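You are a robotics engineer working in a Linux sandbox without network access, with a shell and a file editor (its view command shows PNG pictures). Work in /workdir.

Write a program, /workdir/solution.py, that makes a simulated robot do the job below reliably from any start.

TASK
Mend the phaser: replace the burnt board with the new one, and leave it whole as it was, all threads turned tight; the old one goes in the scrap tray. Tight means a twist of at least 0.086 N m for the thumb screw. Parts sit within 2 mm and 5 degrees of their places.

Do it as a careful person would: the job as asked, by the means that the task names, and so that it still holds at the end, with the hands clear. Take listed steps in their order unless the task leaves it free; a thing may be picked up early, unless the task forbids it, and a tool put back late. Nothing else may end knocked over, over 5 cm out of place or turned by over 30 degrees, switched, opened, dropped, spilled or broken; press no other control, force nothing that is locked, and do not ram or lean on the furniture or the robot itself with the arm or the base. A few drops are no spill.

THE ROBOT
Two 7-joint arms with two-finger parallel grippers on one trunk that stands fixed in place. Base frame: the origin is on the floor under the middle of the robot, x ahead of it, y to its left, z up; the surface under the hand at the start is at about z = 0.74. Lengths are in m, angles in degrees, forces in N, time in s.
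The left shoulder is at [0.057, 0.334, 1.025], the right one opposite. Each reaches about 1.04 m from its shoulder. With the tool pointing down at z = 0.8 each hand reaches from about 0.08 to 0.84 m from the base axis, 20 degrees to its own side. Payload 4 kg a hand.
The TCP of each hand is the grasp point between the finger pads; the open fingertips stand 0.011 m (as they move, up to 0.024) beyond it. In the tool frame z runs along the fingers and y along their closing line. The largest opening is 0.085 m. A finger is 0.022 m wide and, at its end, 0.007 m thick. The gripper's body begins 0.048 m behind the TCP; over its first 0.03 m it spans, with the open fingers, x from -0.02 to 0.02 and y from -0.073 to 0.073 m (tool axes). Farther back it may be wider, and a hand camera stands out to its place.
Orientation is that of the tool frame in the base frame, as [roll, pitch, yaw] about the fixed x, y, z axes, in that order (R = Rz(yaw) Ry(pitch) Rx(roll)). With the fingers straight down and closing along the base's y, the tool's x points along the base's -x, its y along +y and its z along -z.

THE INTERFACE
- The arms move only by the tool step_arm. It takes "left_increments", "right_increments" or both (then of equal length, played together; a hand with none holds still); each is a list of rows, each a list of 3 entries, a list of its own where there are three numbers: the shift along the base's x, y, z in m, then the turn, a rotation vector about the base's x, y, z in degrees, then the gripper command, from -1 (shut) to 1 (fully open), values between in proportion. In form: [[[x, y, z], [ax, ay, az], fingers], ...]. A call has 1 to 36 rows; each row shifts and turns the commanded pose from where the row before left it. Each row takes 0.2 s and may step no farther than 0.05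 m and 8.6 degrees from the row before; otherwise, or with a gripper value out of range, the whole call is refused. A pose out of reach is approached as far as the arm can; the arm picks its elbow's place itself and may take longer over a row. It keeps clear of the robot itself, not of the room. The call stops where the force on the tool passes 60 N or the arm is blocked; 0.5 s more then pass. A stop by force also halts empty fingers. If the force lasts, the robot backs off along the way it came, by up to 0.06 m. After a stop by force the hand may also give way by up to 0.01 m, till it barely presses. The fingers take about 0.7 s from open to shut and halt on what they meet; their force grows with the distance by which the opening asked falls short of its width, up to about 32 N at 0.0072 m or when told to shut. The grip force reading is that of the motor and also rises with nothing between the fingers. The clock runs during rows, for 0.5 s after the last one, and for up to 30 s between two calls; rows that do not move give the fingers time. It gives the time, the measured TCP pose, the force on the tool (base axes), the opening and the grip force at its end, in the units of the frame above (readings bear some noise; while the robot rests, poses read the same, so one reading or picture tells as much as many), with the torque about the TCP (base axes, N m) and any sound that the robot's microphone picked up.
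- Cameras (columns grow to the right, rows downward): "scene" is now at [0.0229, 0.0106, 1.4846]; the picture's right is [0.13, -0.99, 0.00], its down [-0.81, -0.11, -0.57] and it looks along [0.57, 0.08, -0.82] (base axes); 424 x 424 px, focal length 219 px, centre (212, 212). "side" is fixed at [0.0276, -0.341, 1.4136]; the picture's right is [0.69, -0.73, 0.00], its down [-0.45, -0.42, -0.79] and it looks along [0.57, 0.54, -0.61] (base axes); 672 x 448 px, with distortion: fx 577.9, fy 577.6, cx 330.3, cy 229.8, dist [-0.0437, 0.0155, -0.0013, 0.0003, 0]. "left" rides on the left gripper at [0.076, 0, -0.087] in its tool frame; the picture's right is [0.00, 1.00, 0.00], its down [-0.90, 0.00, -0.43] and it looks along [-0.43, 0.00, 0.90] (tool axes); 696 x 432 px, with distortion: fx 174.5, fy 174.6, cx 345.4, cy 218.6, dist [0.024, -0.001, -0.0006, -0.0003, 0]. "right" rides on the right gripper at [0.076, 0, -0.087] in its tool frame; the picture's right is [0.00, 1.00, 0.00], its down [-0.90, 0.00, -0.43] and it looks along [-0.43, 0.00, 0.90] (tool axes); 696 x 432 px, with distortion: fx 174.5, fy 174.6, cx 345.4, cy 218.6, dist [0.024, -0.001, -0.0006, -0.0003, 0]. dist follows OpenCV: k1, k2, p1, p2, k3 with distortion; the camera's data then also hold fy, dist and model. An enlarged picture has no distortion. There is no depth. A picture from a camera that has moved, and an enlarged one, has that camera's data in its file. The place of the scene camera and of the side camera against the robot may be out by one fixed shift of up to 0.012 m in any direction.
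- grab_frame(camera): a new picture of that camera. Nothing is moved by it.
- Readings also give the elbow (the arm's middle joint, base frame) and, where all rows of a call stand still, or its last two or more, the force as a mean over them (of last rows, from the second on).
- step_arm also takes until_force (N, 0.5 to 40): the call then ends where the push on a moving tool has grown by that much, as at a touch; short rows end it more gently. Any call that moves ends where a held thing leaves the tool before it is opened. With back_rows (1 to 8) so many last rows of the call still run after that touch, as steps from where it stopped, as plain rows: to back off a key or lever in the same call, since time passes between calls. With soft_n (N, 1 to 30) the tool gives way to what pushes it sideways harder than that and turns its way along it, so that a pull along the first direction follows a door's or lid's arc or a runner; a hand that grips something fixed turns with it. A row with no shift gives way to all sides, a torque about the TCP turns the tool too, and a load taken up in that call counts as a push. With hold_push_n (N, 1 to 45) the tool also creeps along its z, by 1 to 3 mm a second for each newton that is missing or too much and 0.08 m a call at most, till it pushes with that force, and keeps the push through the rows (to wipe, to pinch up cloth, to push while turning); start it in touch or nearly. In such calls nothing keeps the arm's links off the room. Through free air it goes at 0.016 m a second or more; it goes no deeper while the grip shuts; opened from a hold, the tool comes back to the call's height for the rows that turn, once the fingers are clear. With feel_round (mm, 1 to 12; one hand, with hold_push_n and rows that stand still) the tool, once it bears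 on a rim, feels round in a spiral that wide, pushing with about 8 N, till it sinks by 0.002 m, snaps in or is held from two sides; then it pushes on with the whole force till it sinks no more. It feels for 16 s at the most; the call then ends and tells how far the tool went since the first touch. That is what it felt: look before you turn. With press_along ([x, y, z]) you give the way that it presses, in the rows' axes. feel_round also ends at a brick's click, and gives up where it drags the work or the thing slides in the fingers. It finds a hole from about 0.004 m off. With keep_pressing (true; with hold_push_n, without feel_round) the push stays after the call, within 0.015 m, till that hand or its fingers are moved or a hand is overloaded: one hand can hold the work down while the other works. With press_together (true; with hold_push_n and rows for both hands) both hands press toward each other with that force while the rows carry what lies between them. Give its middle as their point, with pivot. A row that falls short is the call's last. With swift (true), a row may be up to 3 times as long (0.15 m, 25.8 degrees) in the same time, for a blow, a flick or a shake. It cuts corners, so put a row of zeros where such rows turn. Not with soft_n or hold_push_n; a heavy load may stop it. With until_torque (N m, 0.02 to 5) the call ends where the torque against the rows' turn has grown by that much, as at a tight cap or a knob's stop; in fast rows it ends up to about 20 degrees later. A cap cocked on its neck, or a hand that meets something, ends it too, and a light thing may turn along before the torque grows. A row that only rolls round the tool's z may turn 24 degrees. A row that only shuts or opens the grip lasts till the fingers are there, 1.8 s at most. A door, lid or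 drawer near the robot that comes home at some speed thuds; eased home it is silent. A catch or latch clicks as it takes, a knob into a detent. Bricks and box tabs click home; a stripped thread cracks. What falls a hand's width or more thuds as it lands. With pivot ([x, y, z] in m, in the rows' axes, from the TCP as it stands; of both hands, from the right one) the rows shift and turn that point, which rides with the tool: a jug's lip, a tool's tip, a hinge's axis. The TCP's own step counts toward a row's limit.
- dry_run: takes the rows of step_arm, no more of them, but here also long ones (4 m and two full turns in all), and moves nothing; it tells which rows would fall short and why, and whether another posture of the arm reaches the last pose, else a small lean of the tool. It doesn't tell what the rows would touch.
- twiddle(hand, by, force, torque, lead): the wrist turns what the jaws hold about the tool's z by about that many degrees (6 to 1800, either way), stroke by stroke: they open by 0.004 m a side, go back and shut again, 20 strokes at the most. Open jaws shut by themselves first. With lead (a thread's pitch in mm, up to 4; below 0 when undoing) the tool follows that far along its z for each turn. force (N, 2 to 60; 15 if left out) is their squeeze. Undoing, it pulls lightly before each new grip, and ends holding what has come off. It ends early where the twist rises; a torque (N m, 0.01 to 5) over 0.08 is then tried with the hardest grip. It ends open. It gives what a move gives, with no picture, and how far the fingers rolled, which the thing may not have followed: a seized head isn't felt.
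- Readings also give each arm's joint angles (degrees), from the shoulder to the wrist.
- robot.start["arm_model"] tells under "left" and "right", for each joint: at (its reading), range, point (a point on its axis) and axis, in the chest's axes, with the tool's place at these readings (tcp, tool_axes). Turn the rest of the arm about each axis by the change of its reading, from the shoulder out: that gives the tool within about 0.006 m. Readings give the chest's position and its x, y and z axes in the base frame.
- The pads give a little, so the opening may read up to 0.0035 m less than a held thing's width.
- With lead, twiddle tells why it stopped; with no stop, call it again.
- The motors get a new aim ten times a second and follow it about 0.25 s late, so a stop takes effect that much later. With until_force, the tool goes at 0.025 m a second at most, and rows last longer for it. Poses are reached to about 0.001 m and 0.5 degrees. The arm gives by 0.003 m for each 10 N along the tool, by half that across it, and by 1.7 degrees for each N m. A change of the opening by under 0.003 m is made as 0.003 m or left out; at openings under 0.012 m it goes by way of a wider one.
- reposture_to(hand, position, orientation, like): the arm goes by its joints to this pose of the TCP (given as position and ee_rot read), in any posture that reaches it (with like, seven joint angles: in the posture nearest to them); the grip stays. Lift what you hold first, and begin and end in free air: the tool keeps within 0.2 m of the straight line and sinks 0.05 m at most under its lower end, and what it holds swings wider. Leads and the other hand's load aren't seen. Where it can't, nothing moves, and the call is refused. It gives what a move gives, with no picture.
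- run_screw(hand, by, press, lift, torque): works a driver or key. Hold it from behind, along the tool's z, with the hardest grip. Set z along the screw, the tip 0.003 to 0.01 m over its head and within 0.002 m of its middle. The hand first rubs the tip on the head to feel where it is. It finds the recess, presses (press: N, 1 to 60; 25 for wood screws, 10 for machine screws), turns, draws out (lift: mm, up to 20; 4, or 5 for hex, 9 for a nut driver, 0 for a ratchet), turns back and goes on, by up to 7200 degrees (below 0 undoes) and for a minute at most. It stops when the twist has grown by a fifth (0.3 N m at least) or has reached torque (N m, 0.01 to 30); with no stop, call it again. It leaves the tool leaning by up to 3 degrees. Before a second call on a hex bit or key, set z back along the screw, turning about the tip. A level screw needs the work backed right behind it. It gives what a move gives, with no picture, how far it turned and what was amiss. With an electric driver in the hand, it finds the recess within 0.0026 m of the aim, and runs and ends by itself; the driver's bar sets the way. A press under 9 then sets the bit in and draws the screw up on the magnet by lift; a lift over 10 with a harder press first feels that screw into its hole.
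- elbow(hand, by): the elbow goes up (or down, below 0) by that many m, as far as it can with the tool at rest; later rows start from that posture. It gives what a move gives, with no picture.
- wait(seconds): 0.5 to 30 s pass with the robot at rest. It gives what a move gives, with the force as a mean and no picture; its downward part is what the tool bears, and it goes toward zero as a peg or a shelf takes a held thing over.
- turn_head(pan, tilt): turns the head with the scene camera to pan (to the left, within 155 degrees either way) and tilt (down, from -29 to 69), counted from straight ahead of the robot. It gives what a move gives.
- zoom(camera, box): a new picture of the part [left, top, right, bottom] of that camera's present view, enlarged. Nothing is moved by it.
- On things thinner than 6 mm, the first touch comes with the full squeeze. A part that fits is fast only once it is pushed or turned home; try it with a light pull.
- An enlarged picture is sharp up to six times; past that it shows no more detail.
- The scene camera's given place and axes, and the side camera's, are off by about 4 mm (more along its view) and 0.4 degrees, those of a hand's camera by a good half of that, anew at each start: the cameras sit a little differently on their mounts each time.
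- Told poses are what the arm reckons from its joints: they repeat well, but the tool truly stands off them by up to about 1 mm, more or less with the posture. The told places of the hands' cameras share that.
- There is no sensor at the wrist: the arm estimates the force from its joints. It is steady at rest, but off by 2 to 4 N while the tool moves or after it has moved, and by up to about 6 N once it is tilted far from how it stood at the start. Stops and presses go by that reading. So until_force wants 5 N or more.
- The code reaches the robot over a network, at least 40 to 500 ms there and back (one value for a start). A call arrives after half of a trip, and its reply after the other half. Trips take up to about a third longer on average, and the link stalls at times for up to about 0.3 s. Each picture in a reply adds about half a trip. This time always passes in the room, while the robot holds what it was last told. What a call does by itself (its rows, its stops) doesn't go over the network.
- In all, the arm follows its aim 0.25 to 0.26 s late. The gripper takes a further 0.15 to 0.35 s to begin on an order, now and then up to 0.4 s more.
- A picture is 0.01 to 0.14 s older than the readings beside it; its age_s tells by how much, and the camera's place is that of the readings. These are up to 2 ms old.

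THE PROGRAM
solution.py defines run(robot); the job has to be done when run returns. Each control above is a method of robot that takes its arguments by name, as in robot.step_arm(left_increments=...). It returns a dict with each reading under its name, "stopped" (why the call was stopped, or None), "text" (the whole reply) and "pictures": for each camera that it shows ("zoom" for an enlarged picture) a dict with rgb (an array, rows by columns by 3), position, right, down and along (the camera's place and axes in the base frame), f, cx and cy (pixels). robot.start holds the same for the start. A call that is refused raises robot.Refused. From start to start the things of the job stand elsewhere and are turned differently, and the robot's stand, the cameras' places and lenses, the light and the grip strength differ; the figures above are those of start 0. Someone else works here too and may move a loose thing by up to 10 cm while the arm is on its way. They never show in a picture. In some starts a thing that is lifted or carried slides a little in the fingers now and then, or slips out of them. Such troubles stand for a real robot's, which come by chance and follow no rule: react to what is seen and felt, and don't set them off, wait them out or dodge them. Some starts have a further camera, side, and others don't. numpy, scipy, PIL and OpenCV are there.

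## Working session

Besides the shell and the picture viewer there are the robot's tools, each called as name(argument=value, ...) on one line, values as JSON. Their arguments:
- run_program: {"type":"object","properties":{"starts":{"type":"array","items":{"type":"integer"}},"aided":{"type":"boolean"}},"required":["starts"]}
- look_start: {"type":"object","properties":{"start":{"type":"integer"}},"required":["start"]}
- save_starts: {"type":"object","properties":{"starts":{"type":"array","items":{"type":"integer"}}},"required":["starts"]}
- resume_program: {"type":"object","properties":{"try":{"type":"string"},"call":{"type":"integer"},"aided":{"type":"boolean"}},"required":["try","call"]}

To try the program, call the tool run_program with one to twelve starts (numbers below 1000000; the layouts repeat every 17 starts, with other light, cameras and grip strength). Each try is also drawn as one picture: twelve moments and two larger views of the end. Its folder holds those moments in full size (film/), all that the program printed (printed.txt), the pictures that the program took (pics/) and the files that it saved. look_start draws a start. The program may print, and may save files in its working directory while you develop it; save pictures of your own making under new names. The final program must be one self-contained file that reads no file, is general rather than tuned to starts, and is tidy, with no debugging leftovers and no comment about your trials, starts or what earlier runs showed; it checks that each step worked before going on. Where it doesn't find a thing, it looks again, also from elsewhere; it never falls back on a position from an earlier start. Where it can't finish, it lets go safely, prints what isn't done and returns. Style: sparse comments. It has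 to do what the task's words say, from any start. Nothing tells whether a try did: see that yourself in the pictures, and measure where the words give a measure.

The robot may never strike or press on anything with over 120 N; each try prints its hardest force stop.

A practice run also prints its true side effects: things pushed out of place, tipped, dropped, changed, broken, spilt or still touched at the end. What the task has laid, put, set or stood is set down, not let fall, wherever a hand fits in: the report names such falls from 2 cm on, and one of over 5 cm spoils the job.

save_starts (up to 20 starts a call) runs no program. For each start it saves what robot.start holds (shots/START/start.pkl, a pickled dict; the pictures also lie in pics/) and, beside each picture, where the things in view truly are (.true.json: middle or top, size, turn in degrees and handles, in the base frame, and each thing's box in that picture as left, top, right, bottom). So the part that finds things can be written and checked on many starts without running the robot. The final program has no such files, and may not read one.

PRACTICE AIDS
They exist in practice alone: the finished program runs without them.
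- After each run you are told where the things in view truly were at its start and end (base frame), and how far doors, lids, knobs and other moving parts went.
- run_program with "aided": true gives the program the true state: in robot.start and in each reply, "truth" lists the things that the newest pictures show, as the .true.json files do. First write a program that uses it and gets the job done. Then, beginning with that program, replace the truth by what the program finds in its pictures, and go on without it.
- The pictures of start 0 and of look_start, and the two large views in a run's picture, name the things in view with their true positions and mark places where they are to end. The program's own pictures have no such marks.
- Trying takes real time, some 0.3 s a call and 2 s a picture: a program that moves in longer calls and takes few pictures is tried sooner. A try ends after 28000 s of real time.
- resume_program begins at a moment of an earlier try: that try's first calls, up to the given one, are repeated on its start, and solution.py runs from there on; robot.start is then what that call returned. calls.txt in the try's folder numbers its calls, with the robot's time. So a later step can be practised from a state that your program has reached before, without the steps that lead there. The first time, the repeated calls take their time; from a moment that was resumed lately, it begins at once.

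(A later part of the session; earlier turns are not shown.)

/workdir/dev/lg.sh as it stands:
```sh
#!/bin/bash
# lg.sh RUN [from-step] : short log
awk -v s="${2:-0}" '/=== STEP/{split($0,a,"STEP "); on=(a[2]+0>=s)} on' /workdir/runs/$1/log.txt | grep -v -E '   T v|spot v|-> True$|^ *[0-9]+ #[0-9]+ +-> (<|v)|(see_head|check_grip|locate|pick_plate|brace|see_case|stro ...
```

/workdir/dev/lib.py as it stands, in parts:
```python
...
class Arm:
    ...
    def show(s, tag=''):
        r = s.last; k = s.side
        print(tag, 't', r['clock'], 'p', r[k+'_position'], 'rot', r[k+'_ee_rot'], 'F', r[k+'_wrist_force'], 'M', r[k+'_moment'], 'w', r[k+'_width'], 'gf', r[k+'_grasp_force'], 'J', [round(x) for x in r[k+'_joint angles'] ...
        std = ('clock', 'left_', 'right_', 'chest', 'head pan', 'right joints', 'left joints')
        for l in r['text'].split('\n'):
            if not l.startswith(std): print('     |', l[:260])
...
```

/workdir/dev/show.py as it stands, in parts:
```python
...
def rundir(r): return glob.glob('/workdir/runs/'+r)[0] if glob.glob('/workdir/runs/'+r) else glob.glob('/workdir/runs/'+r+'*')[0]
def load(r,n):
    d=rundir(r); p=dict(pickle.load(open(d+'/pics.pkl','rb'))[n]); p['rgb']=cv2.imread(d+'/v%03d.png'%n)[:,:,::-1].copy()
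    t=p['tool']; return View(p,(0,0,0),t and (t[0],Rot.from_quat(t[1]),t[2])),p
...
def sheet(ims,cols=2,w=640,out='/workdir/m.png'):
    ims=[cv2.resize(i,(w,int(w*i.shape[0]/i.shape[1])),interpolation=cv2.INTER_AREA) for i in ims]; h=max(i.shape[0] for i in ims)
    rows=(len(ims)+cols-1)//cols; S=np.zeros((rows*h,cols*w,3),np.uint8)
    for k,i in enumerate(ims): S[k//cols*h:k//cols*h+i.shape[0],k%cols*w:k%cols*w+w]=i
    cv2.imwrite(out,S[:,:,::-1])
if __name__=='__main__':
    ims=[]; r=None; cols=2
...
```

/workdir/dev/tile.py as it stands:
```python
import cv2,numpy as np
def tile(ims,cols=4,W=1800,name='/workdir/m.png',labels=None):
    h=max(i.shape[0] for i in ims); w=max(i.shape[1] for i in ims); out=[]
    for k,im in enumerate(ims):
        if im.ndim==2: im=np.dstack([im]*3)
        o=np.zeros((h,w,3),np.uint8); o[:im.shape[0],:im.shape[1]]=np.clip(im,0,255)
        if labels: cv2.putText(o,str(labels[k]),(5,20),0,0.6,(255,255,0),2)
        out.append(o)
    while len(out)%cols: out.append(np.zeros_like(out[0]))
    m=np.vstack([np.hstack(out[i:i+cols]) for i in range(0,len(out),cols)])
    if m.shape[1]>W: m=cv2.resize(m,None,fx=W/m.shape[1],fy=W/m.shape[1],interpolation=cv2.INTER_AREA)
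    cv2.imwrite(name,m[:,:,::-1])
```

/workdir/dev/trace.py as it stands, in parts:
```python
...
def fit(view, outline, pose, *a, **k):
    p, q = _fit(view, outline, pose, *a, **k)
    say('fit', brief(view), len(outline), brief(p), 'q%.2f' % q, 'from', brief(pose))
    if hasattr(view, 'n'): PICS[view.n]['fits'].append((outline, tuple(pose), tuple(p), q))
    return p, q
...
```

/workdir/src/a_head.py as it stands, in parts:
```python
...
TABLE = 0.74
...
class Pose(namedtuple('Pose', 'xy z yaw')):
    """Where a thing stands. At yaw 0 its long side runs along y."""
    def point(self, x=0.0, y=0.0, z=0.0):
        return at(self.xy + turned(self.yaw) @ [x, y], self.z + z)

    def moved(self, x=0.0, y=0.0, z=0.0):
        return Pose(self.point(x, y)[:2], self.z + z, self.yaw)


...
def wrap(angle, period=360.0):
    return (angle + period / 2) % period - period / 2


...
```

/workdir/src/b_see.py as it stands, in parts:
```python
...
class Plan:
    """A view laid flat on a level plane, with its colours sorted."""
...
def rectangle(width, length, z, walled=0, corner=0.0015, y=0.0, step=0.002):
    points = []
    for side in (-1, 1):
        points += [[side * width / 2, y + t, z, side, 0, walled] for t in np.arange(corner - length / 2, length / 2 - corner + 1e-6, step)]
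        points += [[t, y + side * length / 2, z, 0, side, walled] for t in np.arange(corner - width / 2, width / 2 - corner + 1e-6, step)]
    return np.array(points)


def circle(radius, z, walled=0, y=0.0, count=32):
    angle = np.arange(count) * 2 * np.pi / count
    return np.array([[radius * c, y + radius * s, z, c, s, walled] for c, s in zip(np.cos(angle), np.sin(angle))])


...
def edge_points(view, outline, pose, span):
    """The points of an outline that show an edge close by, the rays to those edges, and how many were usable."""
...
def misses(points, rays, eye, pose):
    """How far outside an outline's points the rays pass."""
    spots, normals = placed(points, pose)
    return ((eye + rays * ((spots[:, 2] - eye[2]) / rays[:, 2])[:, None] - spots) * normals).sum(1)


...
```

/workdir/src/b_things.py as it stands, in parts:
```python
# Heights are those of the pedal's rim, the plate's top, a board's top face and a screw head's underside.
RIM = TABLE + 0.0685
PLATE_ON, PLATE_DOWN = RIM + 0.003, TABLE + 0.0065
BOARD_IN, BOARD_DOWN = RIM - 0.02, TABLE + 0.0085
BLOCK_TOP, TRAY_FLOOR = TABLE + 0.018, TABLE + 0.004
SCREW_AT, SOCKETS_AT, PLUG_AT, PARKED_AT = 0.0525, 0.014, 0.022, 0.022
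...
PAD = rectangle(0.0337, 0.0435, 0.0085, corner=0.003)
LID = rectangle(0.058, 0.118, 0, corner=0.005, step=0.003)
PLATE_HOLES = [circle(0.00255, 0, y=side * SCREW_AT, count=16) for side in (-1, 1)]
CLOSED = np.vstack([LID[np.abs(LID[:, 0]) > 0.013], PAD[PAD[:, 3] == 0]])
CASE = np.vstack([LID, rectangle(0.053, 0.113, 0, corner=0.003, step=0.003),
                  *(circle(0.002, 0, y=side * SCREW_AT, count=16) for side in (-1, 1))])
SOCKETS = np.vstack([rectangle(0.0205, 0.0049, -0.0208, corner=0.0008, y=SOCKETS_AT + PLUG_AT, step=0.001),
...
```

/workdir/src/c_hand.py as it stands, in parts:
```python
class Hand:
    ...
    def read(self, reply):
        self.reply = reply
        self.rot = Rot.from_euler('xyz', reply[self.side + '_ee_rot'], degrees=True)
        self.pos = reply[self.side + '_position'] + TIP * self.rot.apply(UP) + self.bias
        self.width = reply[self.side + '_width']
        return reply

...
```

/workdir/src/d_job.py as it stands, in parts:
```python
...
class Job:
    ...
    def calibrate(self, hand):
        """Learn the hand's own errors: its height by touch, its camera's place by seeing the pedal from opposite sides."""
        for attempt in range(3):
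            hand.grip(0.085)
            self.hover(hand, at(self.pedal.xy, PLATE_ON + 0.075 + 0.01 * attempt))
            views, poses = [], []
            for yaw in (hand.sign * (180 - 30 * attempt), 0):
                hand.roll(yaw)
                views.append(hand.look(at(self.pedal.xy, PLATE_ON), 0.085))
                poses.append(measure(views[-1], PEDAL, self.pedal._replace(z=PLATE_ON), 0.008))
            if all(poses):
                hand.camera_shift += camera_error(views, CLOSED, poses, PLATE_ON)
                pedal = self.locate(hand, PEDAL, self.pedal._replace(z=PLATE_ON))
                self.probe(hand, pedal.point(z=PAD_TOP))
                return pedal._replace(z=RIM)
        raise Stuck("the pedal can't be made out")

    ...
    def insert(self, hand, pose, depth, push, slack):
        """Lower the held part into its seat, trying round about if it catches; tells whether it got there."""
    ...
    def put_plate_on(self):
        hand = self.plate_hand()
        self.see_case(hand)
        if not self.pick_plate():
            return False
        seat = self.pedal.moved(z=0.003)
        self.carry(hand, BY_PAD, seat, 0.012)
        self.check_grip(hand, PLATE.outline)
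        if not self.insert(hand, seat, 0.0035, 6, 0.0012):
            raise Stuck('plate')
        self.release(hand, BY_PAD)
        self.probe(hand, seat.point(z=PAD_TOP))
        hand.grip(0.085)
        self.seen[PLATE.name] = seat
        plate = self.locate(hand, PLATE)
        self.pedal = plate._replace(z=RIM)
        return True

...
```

View /workdir/m.png

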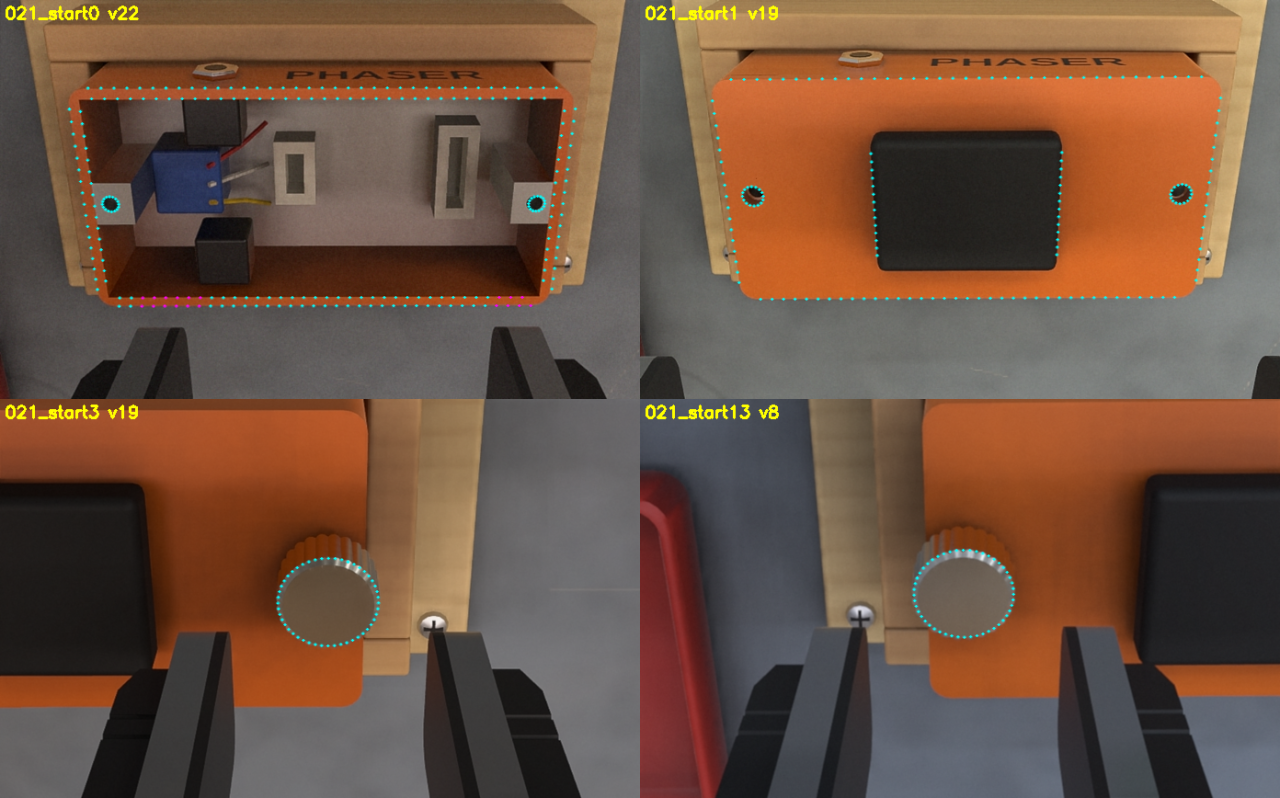

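```bash
cd /workdir && cat > dev/t3.py <<'E'
import sys; sys.argv=sys.argv[:1]; exec(open('/workdir/dev/show.py').read().split("if __name__")[0])
def groups(v,outline,pose,w=0.0009):
    pts,rays,_=edge_points(v,outline,pose,w); m=misses(pts,rays,v.position,pose)*1000; out=[]
    for nx,ny in((-1,0),(1,0),(0,-1),(0,1)):
        k=(pts[:,3]*nx+pts[:,4]*ny>0.9); out.append(np.median(m[k]) if k.sum()>2 else np.nan)
    return np.array(out)
R={}
for r in ['020_start0','020_start2']+['021_start%d'%s for s in (0,1,3,4,10)]:
    P=pickle.load(open(rundir(r)+'/pics.pkl','rb'))
    for n,p in enumerate(P):
        for o,g,f,q in p['fits'][:1]:
            if len(o) not in(168,244) or p['tool'][2]<0.04: continue
            v,_=load(r,n); pose=Pose(*f); holes=np.vstack(PLATE_HOLES) if len(o)==168 else CASE[-32:]
            hp=[fit(v,h,pose,0.001,0)[0] for h in (holes[:16],holes[16:])]
            c=[h.point(0,s*SCREW_AT) for h,s in zip(hp,(-1,1))]; k=0.105/np.linalg.norm(c[1]-c[0])
            c=[v.position+(x-v.position)*k for x in c]; mid=(c[0]+c[1])/2; d=c[1]-c[0]
            pose=Pose(mid[:2],mid[2],wrap(np.degrees(np.arctan2(-d[0],d[1])),180))
            dist=v.position[2]-pose.z
            a=groups(v,LID,pose); b=groups(v,rectangle(0.053,0.113,0,corner=0.003) if len(o)==244 else PAD,pose)
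            hr=np.nanmean(groups(v,holes,pose))
            print(r[2:],n,'case ' if len(o)==244 else 'plate','z %.1f d %.0f'%(pose.z*1000,dist*1000),a,b,'hole %.2f'%hr)
E
python dev/t3.py
```

```text
0_start0 17 plate z 811.6 d 179 [ 0.05 -0.04 -0.02 -0.01] [ 0.1  -0.49 -0.02  0.03] hole -0.00
0_start0 18 plate z 811.6 d 111 [0.04 0.07  nan  nan] [ 0.37 -0.54 -0.08 -0.07] hole nan
0_start0 19 case  z 807.5 d 181 [ 0.03  0.04  0.04 -0.01] [-0.11 -0.    0.01 -0.03] hole -0.07
0_start0 22 case  z 807.8 d 179 [-0.03  0.04 -0.03 -0.04] [-0.11 -0.03 -0.1  -0.08] hole -0.11
0_start0 28 plate z 746.1 d 180 [0.04 0.03 0.08 0.03] [ 0.03 -0.46 -0.01  0.02] hole -0.01
0_start0 29 plate z 746.2 d 112 [-0.04 -0.08   nan   nan] [ 0.29   nan -0.34 -0.05] hole nan
0_start0 30 plate z 821.2 d 112 [ 0.02 -0.04  0.01  0.01] [  nan -0.53   nan   nan] hole 0.03
0_start0 31 plate z 812.9 d 173 [ 0.04 -0.08 -0.01  0.09] [ 0.13 -0.48  0.53 -0.56] hole 0.02
0_start0 33 plate z 813.2 d 173 [ 0.07 -0.06 -0.03  0.06] [ 0.1  -0.46  0.54 -0.54] hole 0.02
0_start0 35 plate z 812.4 d 173 [ 0.12  0.02 -0.06  0.09] [-0.03 -0.37  0.36 -0.33] hole 0.02
0_start2 17 plate z 811.2 d 179 [ 0.01 -0.1  -0.02 -0.03] [ 0.05 -0.55  0.03 -0.04] hole -0.02
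0_start2 18 plate z 811.0 d 111 [-0.05 -0.1    nan   nan] [ 0.29 -0.55 -0.04 -0.05] hole nan
0_start2 19 case  z 807.2 d 179 [-0.05 -0.    0.05  0.01] [-0.17 -0.08  0.01 -0.02] hole -0.10
0_start2 22 case  z 807.4 d 179 [-0.03 -0.05 -0.03  0.02] [-0.13 -0.1  -0.03 -0.03] hole -0.10
0_start2 28 plate z 745.7 d 179 [ 0.03 -0.05  0.06  0.04] [-0.07 -0.48  0.05 -0.05] hole -0.02
0_start2 29 plate z 745.8 d 110 [-0.04 -0.19   nan   nan] [ 0.49 -0.63 -0.14 -0.05] hole nan
0_start2 30 plate z 821.6 d 111 [-0.02 -0.26  0.09  0.02] [ 0.12 -0.72   nan   nan] hole 0.07
0_start2 31 plate z 811.3 d 174 [ 0.03 -0.13 -0.04  0.01] [ 0.12 -0.55  0.04 -0.04] hole -0.01
1_start0 17 plate z 811.5 d 179 [ 0.06 -0.06  0.01 -0.01] [ 0.1  -0.47 -0.    0.01] hole -0.01
1_start0 18 plate z 811.5 d 111 [0.02 0.02  nan  nan] [-0.09 -0.56 -0.1  -0.1 ] hole nan
1_start0 19 case  z 807.4 d 181 [0.03 0.11 0.04 0.02] [-0.11 -0.   -0.02 -0.03] hole -0.08
1_start0 22 case  z 807.5 d 180 [ 0.    0.09  0.05 -0.01] [-0.11 -0.   -0.01 -0.05] hole -0.12
1_start0 23 case  z 807.3 d 181 [0.02 0.1  0.05 0.01] [-0.04 -0.03 -0.02 -0.05] hole -0.10
1_start0 24 case  z 807.5 d 180 [-0.05  0.02  0.05 -0.01] [-0.07 -0.02 -0.05 -0.05] hole -0.11
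1_start1 19 plate z 811.4 d 180 [ 0.05 -0.05 -0.01 -0.  ] [ 0.07 -0.48  0.04 -0.06] hole -0.01
1_start1 20 plate z 811.5 d 111 [-0.06 -0.14   nan   nan] [ 0.13 -0.69 -0.01 -0.34] hole nan
1_start1 21 case  z 807.3 d 181 [ 0.03 -0.02 -0.01 -0.08] [-0.12 -0.08 -0.04 -0.13] hole -0.09
1_start1 22 case  z 807.4 d 181 [0.03 0.1  0.04 0.02] [-0.09 -0.01 -0.02 -0.02] hole -0.09
1_start1 23 case  z 807.3 d 180 [ 0.03 -0.05 -0.01  0.04] [-0.16 -0.   -0.1  -0.03] hole -0.10
1_start3 25 plate z 811.6 d 184 [ 0.12 -0.03 -0.04 -0.  ] [ 0.3  -0.5  -0.01 -0.02] hole -0.03
1_start3 26 plate z 811.5 d 116 [0.03 0.22  nan  nan] [  nan -0.46 -0.07 -0.08] hole nan
1_start3 27 case  z 807.3 d 185 [ 0.1   0.03 -0.05  0.04] [-0.09  0.01 -0.1  -0.03] hole -0.11
1_start3 28 case  z 807.1 d 185 [0.08 0.15 0.06 0.09] [-0.05  0.08 -0.03  0.02] hole -0.12
1_start3 29 case  z 807.6 d 185 [ 0.02 -0.03  0.02 -0.1 ] [-0.14  0.   -0.04 -0.18] hole -0.14
1_start4 17 plate z 811.4 d 181 [ 0.08 -0.04  0.02 -0.01] [-0.03 -0.48 -0.06  0.05] hole -0.01
1_start4 18 plate z 811.5 d 112 [-0.04 -0.06   nan   nan] [ 0.24 -0.62 -0.22 -0.06] hole nan
1_start4 19 case  z 807.6 d 181 [ 0.01  0.07  0.04 -0.08] [-0.13 -0.03 -0.   -0.11] hole -0.06
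1_start4 20 case  z 807.2 d 179 [0.01 0.15 0.04 0.06] [-0.1   0.03 -0.01  0.01] hole -0.07
1_start4 21 case  z 807.2 d 177 [ 0.02 -0.    0.05  0.01] [-0.09 -0.01 -0.02 -0.04] hole -0.08
1_start10 17 plate z 811.7 d 180 [ 0.05 -0.11  0.   -0.02] [ 0.21 -0.48 -0.1   0.12] hole -0.01
1_start10 18 plate z 811.5 d 112 [-0.03 -0.05   nan   nan] [ 0.39 -0.61 -0.1  -0.09] hole nan
1_start10 19 case  z 808.0 d 181 [-0.   -0.04  0.02 -0.03] [-0.14 -0.05 -0.01 -0.05] hole -0.09
1_start10 22 case  z 808.0 d 172 [-0.04 -0.05 -0.13  0.02] [-0.06 -0.03 -0.1  -0.02] hole -0.10/workdir/dev/t3.py:20: RuntimeWarning: Mean of empty slice
  hr=np.nanmean(groups(v,holes,pose))
```

```bash
cd /workdir && python - <<'E'
def sub(f,a,b):
    s=open(f).read(); assert a in s,(f,a); open(f,'w').write(s.replace(a,b))
T='src/b_things.py'
sub(T,"RIM = TABLE + 0.0685","RIM = TABLE + 0.0675")
sub(T,"RIM + 0.003, TABLE + 0.0065","RIM + 0.004, TABLE + 0.0062")
sub(T,"RIM - 0.02,","RIM - 0.019,")
sub(T,"rectangle(0.053, 0.113, 0,","rectangle(0.0529, 0.1129, 0,")
sub(T,"circle(0.002, 0, y=side * SCREW_AT","circle(0.0019, 0, y=side * SCREW_AT")
sub('src/d_job.py',"self.pedal.moved(z=0.003)","self.pedal._replace(z=PLATE_ON)")
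sub('src/d_job.py',"self.insert(hand, seat, 0.0035, 6, 0.0012)","self.insert(hand, seat, 0.0025, 6, 0.001)")
E
cat > dev/t4.py <<'E'
import sys; sys.argv=sys.argv[:1]; exec(open('/workdir/dev/show.py').read().split("if __name__")[0])
ims=[];prof=[]
for r in ['020_start0','020_start2']+['021_start%d'%s for s in (0,1,3,4,10,13)]:
    P=pickle.load(open(rundir(r)+'/pics.pkl','rb')); k=0
    for n,p in enumerate(P):
        for o,g,f,q in p['fits'][:1]:
            if len(o)!=48 or p['tool'][2]<0.022: continue
            v,_=load(r,n); pose=Pose(*f)
            if v.position[2]-pose.z<0.13: continue
            k+=1
            if k>3 or (r[:3]=='021' and k>2): continue
            pl=Plan(v,pose.xy,0.0125,pose.z+0.0135,0.0001); im=np.clip(np.exp(pl.logs)-12,0,255).astype(np.uint8); im=np.ascontiguousarray(im.transpose(1,0,2))
            for rr in (75,85): 
                for a in range(0,360,15): cv2.circle(im,(int(125+rr*np.cos(np.radians(a))),int(125+rr*np.sin(np.radians(a)))),1,(0,255,255),-1)
            cv2.putText(im,'%s %d %.2f'%(r[2:],n,q),(3,15),0,0.5,(255,255,0),1); ims.append(im)
sheet(ims,6,250)
E
python dev/t4.py; dev/lg.sh 021_start10 8 | head -50;  dev/lg.sh 021_start3 1 | sed -n '1,45p'
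```

```text
 418 #160 === STEP 8 fit the new board
 418 #160 fit_new_board 
 427 #165 fit v22 244 <699.9 -59.9 808.5 y-0.0> q0.56 from <699.9 -60.6 808.5 y0.5>
 429 #167 fit v23 130 <715.8 141.9 748.5 y-76.1> q0.71 from <715.7 141.7 748.5 y-76.0>
 429 #167 pick L <715.8 141.9 748.5 y-76.1> 103.9 [-6.7960 -1.6777]
 436 #171 * l uf8 [717.2 147.5 751.3] [-179.9, -6.8, -75.8] F [-1.6, -0.2, -1.5] w 0.0283 
 436 #172 fit v24 130 <715.8 141.3 748.5 y-75.7> q0.70 from <715.8 141.9 748.5 y-76.1>
 440 #176 settled [-0.2 0.5 0.1] lean [-6.8 -1.7] yaw 103.9 J [21, 64, 24, 52, -30, 66, 77]
 447 #180 fit v25 74 <702.9 -50.1 823.3 y0.2> q0.60 from <699.7 -46.1 823.3 y-0.0>
 447 #180 insert L <699.9 -45.9 788.5 y-0.0> 0.007 24 0.002
 449 #182 settled [-0.1 0.1 -0.7] lean [-0. -7.] yaw 179.8 J [40, 71, 42, 29, -37, 80, -22]
 452 #183 * l uf24 [696.2 -45.8 796.8] [179.9, -7.4, 0.0] F [-6.3, 1.5, 14.4] w 0.0179 
 456 #187 settled [-0.3 -0.1 -0.2] lean [-0. -7.] yaw 179.8 J [40, 71, 41, 29, -36, 80, -22]
 458 #188 * l uf24 [697.3 -45.9 797.6] [179.8, -7.4, -0.1] F [-7.4, 2.5, 15.0] w 0.0179 
 462 #192 settled [ 0.2 -0. -0.2] lean [-0. -7.] yaw 179.8 J [40, 71, 41, 29, -36, 80, -22]
 464 #193 * l uf24 [695.9 -44.9 794.6] [179.9, -7.4, 0.0] F [-4.5, 2.5, 11.9] w 0.0179 
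 467 #196 settled [-0.2 -0.1 -0.2] lean [-0. -7.] yaw 179.8 J [40, 71, 40, 30, -35, 80, -22]
 470 #197 * l uf24 [696.2 -45.9 796.3] [179.6, -7.4, -0.2] F [-5.8, -0.5, 13.9] w 0.0179 
 476 #203 settled [-0.3 -0.2 0. ] lean [-0. -7.] yaw 179.8 J [40, 71, 40, 29, -35, 80, -22]
 478 #204 * l uf24 [696.4 -45. 796.5] [179.8, -7.4, 0.0] F [-6.5, 2.9, 16.4] w 0.0179 
 482 #208 settled [-0.3 -0. 0.1] lean [-0. -7.] yaw 179.8 J [40, 71, 39, 28, -34, 80, -23]
 485 #209 * l uf24 [698.4 -44.3 797.7] [179.7, -7.5, 0.1] F [-5.6, 3.5, 15.1] w 0.0179 
 491 #215 settled [ 0.2 0.4 -0.5] lean [-0. -7.] yaw 179.8 J [41, 71, 42, 30, -36, 80, -22]
 493 #216 * l uf24 [696.5 -45.2 794. ] [179.8, -7.7, -0.1] F [-1.5, -1.8, 11.4] w 0.0179 
 499 #222 settled [ 0.6 -0.6 -0.4] lean [-0. -7.] yaw 179.8 J [40, 71, 41, 29, -36, 80, -22]
 502 #223 * l uf24 [696.9 -42.6 797.6] [179.9, -7.6, 0.0] F [-6.0, 1.4, 16.0] w 0.0179 
 504 #226 settled [ 0.2 0.1 -0.5] lean [-0. -7.] yaw 179.8 J [40, 72, 41, 28, -36, 80, -22]
 507 #227 * l uf24 [696.7 -45.6 796.3] [179.8, -7.4, 0.0] F [-5.1, 3.0, 13.3] w 0.0179 
 509 #229 -> False
 509 #229 Traceback (most recent call last):
 File "solution.py", line 1075, in run
 try: _run(Spy(robot)); print('ran through at %.0f s' % STATE['clock'])
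 ~~~~^^^^^^^^^^^^
 File "solution.py", line 972, in run
 job.patiently(step, *arguments)
 ~~~~~~~~~~~~~^^^^^^^^^^^^^^^^^^
 File "solution.py", line 1084, in patiently
 if step(*a): return
 ~~~~^^^^
 File "solution.py", line 1017, in g
 try: r = f(*a, **k)
 ~^^^^^^^^^
 File "solution.py", line 935, in fit_new_board
 raise Stuck('board')
<run_path>.Stuck: board

 60 #38 === STEP 1 undo a screw
 60 #38 undo_screw -1
 62 #41 fit v8 48 <599.7 -62.1 811.5 y0.0> q0.35 from <600.1 -62.3 811.5 y0.0>
 62 #41 -> False
 62 #41 undo_screw -1
 65 #44 fit v9 48 <599.7 -62.1 811.5 y0.0> q0.38 from <600.1 -62.3 811.5 y0.0>
 65 #44 -> False
 65 #44 undo_screw -1
 67 #47 fit v10 48 <599.8 -62.2 811.5 y0.0> q0.38 from <600.1 -62.3 811.5 y0.0>
 67 #47 -> False
 67 #47 undo_screw -1
 69 #50 fit v11 48 <599.7 -62.1 811.5 y0.0> q0.42 from <600.1 -62.3 811.5 y0.0>
 69 #50 pick R <599.7 -62.1 811.5 y0.0> 0 [0.0000 -0.0000]
 73 #53 * r uf8 [599.5 -62.5 813.1] [180.0, 0.0, 180.0] F [-1.6, -0.2, 2.4] w 0.0268 
 73 #54 fit v12 48 <599.7 -62.4 811.5 y0.0> q0.33 from <599.7 -62.1 811.5 y0.0>
 74 #55 settled [-0.1 -0.2 0.1] lean [ 0. -0.] yaw 0.0 J [2, 65, -62, 66, 54, 77, 122]
 179 #65 * r {'hand': 'right', 'by': -720, 'lead': -0.7} [599.3 -63.8 822.6] [180.0, 0.2, -139.8] F [0.6, 0.6, -0.3] w 0.0168 fingers rolled: -220.0 | strokes: 2 | stopped: it has come off its thread and is sti
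 179 #65 === STEP 2 park a screw
 179 #65 park_screw -1
 185 #69 fit v13 124 <554.6 -179.7 758.0 y-0.0> q0.78 from <553.5 -179.3 758.0 y0.0>
 185 #70 fit v14 26 <549.1 -201.3 803.7 y0.0> q0.58 from <548.6 -201.8 803.7 y0.0>
 185 #70 insert R <554.6 -201.7 758.0 y0.0> 0.009 6 0.003
 191 #75 settled [ 0.5 0.3 -0.2] lean [ 0.1 -0.2] yaw 0.0 J [-5, 49, -32, 91, 32, 49, 140]
 194 #76 * r uf6 [ 554.1 -201.1 759.7] [179.8, 0.1, -179.9] F [-0.4, 0.1, 2.0] w 0.0168 STOP
 196 #78 === STEP 3 undo a screw
 196 #78 undo_screw 1
 199 #81 fit v15 48 <599.0 42.0 811.5 y0.0> q0.33 from <600.1 42.7 811.5 y0.0>
 199 #81 -> False
 199 #81 undo_screw 1
 202 #84 fit v16 48 <599.0 42.0 811.5 y0.0> q0.40 from <600.1 42.7 811.5 y0.0>
 202 #84 -> False
 202 #84 undo_screw 1
 204 #87 fit v17 48 <599.0 42.1 811.5 y0.0> q0.35 from <600.1 42.7 811.5 y0.0>
 204 #87 -> False
 204 #87 undo_screw 1
 206 #90 fit v18 48 <599.0 42.1 811.5 y0.0> q0.40 from <600.1 42.7 811.5 y0.0>
 206 #90 -> False
 206 #90 undo_screw 1
 208 #93 fit v19 48 <599.0 42.3 811.5 y0.0> q0.31 from <600.1 42.7 811.5 y0.0>
 208 #93 -> False
 208 #93 undo_screw 1
 211 #96 fit v20 48 <598.9 42.2 811.5 y0.0> q0.44 from <600.1 42.7 811.5 y0.0>
 211 #96 pick R <598.9 42.2 811.5 y0.0> 0 [0.0000 -0.0000]
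 215 #99 * r uf8 [598.9 41.7 813.1] [179.8, 0.1, -179.9] F [-0.5, -1.4, 1.6] w 0.0271 
 215 #100 fit v21 48 <599.2 42.1 811.5 y0.0> q0.50 from <598.9 42.2 811.5 y0.0>
```

View /workdir/m.png

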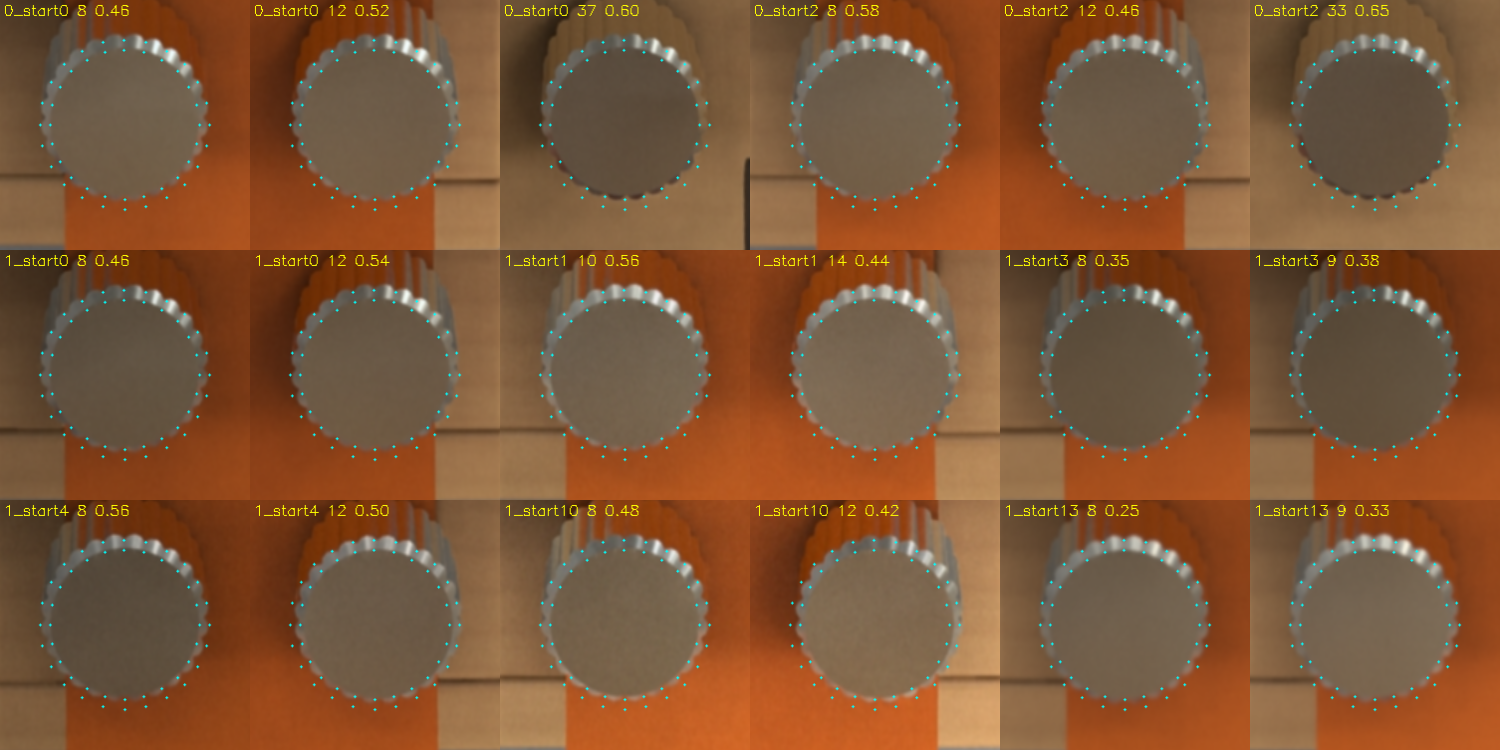

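```bash
cd /workdir && grep -E 'T v2[2-5]' runs/021_start10/log.txt | cut -c1-250; python dev/show.py 021_start10 22 23 24 25; sed -n '178,186p' runs/021_start10/calls.txt; ls runs/021_start10/film
```

```text
  427 #165       T v22 back 558 -27 748 y0 t0; new 716 142 752 y-76 t0; thumb 654 -207 759 y188 t0; thumb 654 -251 759 y179 t0; burnt 752 -243 756 y0 t0; phaser 700 -60 783 y0 t0; screw 655 -230 749 y0 t0
  429 #167       T v23 back 558 -27 748 y0 t0; new 716 142 752 y-76 t0; thumb 654 -207 759 y188 t0; thumb 654 -251 759 y179 t0; burnt 752 -243 756 y0 t0; phaser 700 -60 783 y0 t0; screw 655 -230 749 y0 t0
  436 #172       T v24 back 558 -27 748 y0 t0; new 716 142 752 y-76 t0; thumb 654 -207 759 y188 t0; thumb 654 -251 759 y179 t0; burnt 752 -243 756 y0 t0; phaser 700 -60 783 y0 t0; screw 655 -230 749 y0 t0
  447 #180       T v25 back 558 -27 748 y0 t0; new 703 -44 827 y0 t0; thumb 654 -207 759 y188 t0; thumb 654 -251 759 y179 t0; burnt 752 -243 756 y0 t0; phaser 700 -60 783 y0 t0; screw 655 -230 749 y0 t0
178 445.5 s step_arm
179 446.6 s step_arm
180 446.7 s zoom
181 448.1 s step_arm
182 449.1 s step_arm
183 451.6 s step_arm
184 452.6 s step_arm
185 453.6 s step_arm
186 454.5 s step_arm
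00_0s.png
01_16s.png
02_38s.png
03_62s.png
04_100s.png
05_146s.png
06_186s.png
07_234s.png
08_306s.png
09_365s.png
10_429s.png
11_509s.png
```

View /workdir/m.png

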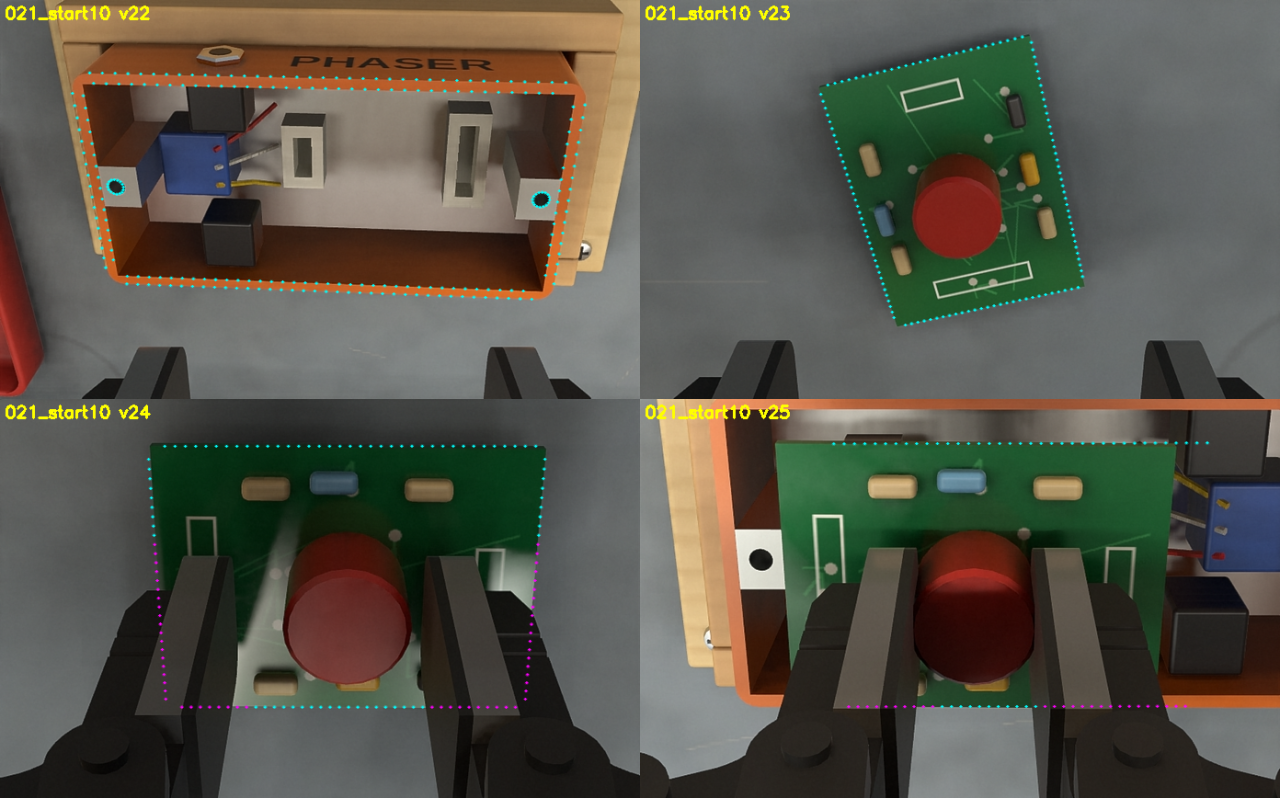

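```bash
cd /workdir && cat > dev/t5.py <<'E'
import sys; a=sys.argv[1:]; sys.argv=sys.argv[:1]; exec(open('/workdir/dev/show.py').read().split("if __name__")[0])
for r in a:
    P=pickle.load(open(rundir(r)+'/pics.pkl','rb')); out=[]
    for n,p in enumerate(P):
        if p['tool']:
            R=Rot.from_quat(p['tool'][1]); out.append('%d:%s'%(n,np.round(R.inv().apply(p['position']-p['tool'][0])*1000-[76,0,-87],1)))
    print(r,' '.join(out))
E
python dev/t5.py 021_start10 021_start4 020_start2; ls runs/021_start10/pics | tail -4; cat runs/021_start10/pics/$(ls runs/021_start10/pics | grep json | grep -v true | tail -1)
```

```text
021_start10 2:[ 1.  -1.9 -0.4] 3:[-1.4  1.9 -0.6] 4:[-3.1  2.1 -0.3] 5:[-0.8 -0.  -0.2] 6:[ 0.   0.4 -0.3] 7:[-0.3  1.1  0.3] 8:[-0.4  0.8  0.5] 9:[-0.1  0.6  0.5] 10:[-0.   0.8  0.3] 11:[-0.1  0.9  0.2] 12:[-0.2  0.8  0.7] 13:[-0.1  1.   0.7] 14:[0.2 1.  0.7] 15:[0.2 1.1 0.8] 17:[-0.4  0.9  0.5] 18:[-0.2  0.7  0.5] 19:[-0.7  0.8  0.3] 20:[-0.3  0.6  0.7] 21:[-0.2  1.   0.2] 22:[-3.2  2.4 -0.6] 23:[-3.   2.1 -0.3] 24:[-3.5 -1.2 -0.2] 25:[-0.8 -2.  -0.4]
021_start4 2:[ 1.6  0.9 -0.1] 3:[-2.  -0.2  0.2] 4:[-0.4  2.4 -0.4] 5:[-0.5 -0.7 -0.2] 6:[-0.5  0.5 -0.4] 7:[-2.5 -0.7  0.4] 8:[-2.7 -0.4  0.8] 9:[-2.7 -0.8  0.6] 10:[-2.7 -0.7  0.9] 11:[-2.6 -0.6  1.1] 12:[-2.5 -0.6  0.9] 13:[-2.8 -0.5  0.9] 14:[-2.9 -0.6  0.8] 15:[-3.  -0.5  0.8] 17:[-2.6 -1.1  0.9] 18:[-2.7 -0.9  0.9] 19:[-2.6 -0.9  0. ] 20:[-2.5 -0.8  1. ] 21:[-2.5 -0.7  0.7]
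020_start2 2:[-1.7 -0.9 -0.5] 3:[1.2 1.4 0. ] 4:[-2.5 -2.3  0.9] 5:[-0.3  0.3 -0.3] 6:[-0.  -0.5 -0.2] 7:[-2.4 -0.2  2.4] 8:[-1.9  0.5  2.3] 9:[-1.8 -0.4  2.5] 10:[-2.2 -0.1  2.3] 11:[-2.2  0.   2.4] 12:[-2.  -0.3  2.1] 13:[-1.9  0.1  2.2] 14:[-2.1 -0.4  2.7] 15:[-2.1 -0.3  2.7] 17:[-1.8 -0.2  2.9] 18:[-1.9 -0.5  2.5] 19:[-1.7 -0.9  2.7] 20:[-2.2 -0.5  2.5] 21:[-1.8 -0.4  2.4] 22:[-2.3 -0.7  2.5] 23:[-2.2 -0.2  2.4] 24:[-1.8 -0.7  2.3] 25:[-1.8 -1.2  2.6] 26:[-1.8 -0.1  2.3] 27:[-1.9 -0.2  2.4] 28:[-2.3 -0.4  2.5] 29:[-1.8 -0.7  2.3] 30:[-1.9  0.   2.1] 31:[-2.1 -0.4  2.8] 32:[-1.9 -0.3  2.8] 33:[-2.  -0.7  2.3] 34:[-2.  -0.3  2.4] 35:[-2.  -0.1  2.5] 36:[-2.  -0.2  2.4] 37:[-2.1  0.1  2.7] 38:[-2.1 -0.3  2.3] 39:[-2.1 -0.2  2.4] 40:[-2.  -0.6  2.4] 41:[-2.  -0.6  2.4]
204_zoom.json
204_zoom.png
212_zoom.json
212_zoom.png
{"position": [0.7646, -0.0419, 0.9469], "right": [0.0003, -1.0, -0.0016], "down": [-0.9478, -0.0007, 0.3187], "along": [-0.3187, 0.0015, -0.9478], "f": 967.4, "cx": 366.4, "cy": 82.1, "age_s": 0.093}
```

```bash
cd /workdir && cat > dev/t5.py <<'E'
import sys; a=sys.argv[1:]; sys.argv=sys.argv[:1]; exec(open('/workdir/dev/show.py').read().split("if __name__")[0])
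for r in a:
    P=[p for p in pickle.load(open(rundir(r)+'/pics.pkl','rb')) if p['tool']]; out=[]
    for i in (0,3):
        q=P[i:i+2]
        if r=='021_start1': q=[P[0],P[2]] if i==0 else P[4:6]
        R=[Rot.from_quat(p['tool'][1]) for p in q]; C=[Rot.from_matrix(np.array([p['right'],p['down'],p['along']]).T) for p in q]
        M=[r_.inv()*c for r_,c in zip(R,C)]
        off=[r_.inv().apply(p['position']-p['tool'][0])*1000-[76,0,-87] for p,r_ in zip(q,R)]
        print(r,'LR'[i>0],'rot diff',(M[0]*M[1].inv()).as_rotvec(degrees=True),'mean',(off[0]+off[1])/2,'half diff',(off[0]-off[1])/2, 'mount',M[0].as_euler('xyz',degrees=True))
E
python dev/t5.py 021_start0 021_start1 021_start3 021_start10 021_start4 021_start13 020_start2
python - <<'E'
import pickle,numpy as np
from scipy.spatial.transform import Rotation as Rot
np.set_printoptions(precision=1,suppress=True)
for s in range(17):
    st=pickle.load(open(f'/workdir/shots/{s}/start.pkl','rb')); o=[]
    for h in ('left','right'):
        R=Rot.from_euler('xyz',st[h+'_ee_rot'],degrees=True); o.append(R.inv().apply(np.array(st['pictures'][h]['position'])-st[h+'_position'])*1000)
    print(s,*o)
E
```

```text
021_start0 L rot diff [-0.21  0.07 -0.21] mean [0.18 0.07 0.02] half diff [ 0.23  1.27 -0.15] mount [-25.47   0.11  89.95]
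021_start0 R rot diff [-0.26  0.22 -0.06] mean [-0.2  -0.08 -0.15] half diff [ 0.2  -0.23 -0.05] mount [-25.35   0.13  89.91]
021_start1 L rot diff [-0.03 -0.03 -0.03] mean [ 0.87  1.41 -0.3 ] half diff [-0.33  0.25 -0.04] mount [-25.58  -0.01  90.09]
021_start1 R rot diff [-0.01  0.12  0.01] mean [-0.75 -1.4   0.54] half diff [-0.65 -1.3   0.74] mount [-25.41  -0.02  90.01]
021_start3 L rot diff [0.02 0.08 0.06] mean [-0.17  0.14 -0.18] half diff [ 0.98 -1.11 -0.32] mount [-25.46  -0.01  90.01]
021_start3 R rot diff [ 0.05  0.12 -0.1 ] mean [-0.28  0.   -0.12] half diff [-0.38 -0.23 -0.22] mount [-25.42  -0.02  89.92]
021_start10 L rot diff [ 0.03 -0.02 -0.1 ] mean [-0.16  0.01 -0.5 ] half diff [ 1.2  -1.87  0.08] mount [-25.51   0.01  89.95]
021_start10 R rot diff [ 0.05  0.06 -0.13] mean [-0.35  0.18 -0.26] half diff [-0.4  -0.22  0.07] mount [-25.45  -0.01  89.96]
021_start4 L rot diff [-0.23  0.09  0.08] mean [-0.19  0.39  0.04] half diff [ 1.76  0.55 -0.12] mount [-25.44   0.1   90.07]
021_start4 R rot diff [-0.3  -0.01 -0.11] mean [-0.48 -0.08 -0.3 ] half diff [ 0.03 -0.58  0.07] mount [-25.49   0.12  89.93]
021_start13 L rot diff [0.02 0.16 0.  ] mean [-0.37  0.03 -0.51] half diff [ 2.07 -0.06  0.01] mount [-25.42  -0.03  89.97]
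021_start13 R rot diff [ 0.01  0.12 -0.14] mean [-0.24  0.07 -0.33] half diff [-0.41 -0.55 -0.06] mount [-25.39   0.    89.99]
020_start2 L rot diff [-0.    0.1  -0.02] mean [-0.27  0.25 -0.23] half diff [-1.47 -1.17 -0.24] mount [-25.45  -0.04  89.97]
020_start2 R rot diff [-0.02  0.26  0.05] mean [-0.15 -0.1  -0.23] half diff [-0.15  0.4  -0.07] mount [-25.4    0.01  89.94]
0 [ 75.2  -1.3 -87.2] [ 75.5   0.1 -87.1]
1 [ 75.   -1.5 -87.4] [ 75.3   0.  -87.3]
2 [ 74.4  -1.1 -87.5] [ 75.4   0.1 -87.1]
3 [ 74.6   1.1 -87.5] [ 76.    0.1 -87. ]
4 [ 73.9  -0.2 -87.4] [ 75.6   0.6 -86.9]
5 [ 77.7  -0.1 -87.2] [ 75.4  -0.5 -87.1]
6 [ 77.1  -0.1 -87.5] [ 75.6  -0.3 -87.2]
7 [ 75.5   2.1 -87.3] [ 76.1  -0.  -87.3]
8 [ 75.2   1.6 -87.2] [ 76.2  -0.  -86.9]
9 [ 77.1   1.5 -87.5] [ 76.   -0.  -86.9]
10 [ 74.7   2.3 -87.4] [ 76.1   0.4 -87.2]
11 [ 76.   -1.7 -87.2] [ 75.4   0.2 -87.2]
12 [ 74.5  -1.  -87. ] [ 75.7   0.5 -87.1]
13 [ 73.5   0.  -87.4] [ 76.1   0.5 -87.2]
14 [ 77.7  -0.3 -87.2] [ 75.8  -0.7 -87.1]
15 [ 73.7   1.5 -87.3] [ 75.9   0.3 -87.1]
16 [ 74.5   1.4 -87.1] [ 75.8  -0.  -87.2]
```

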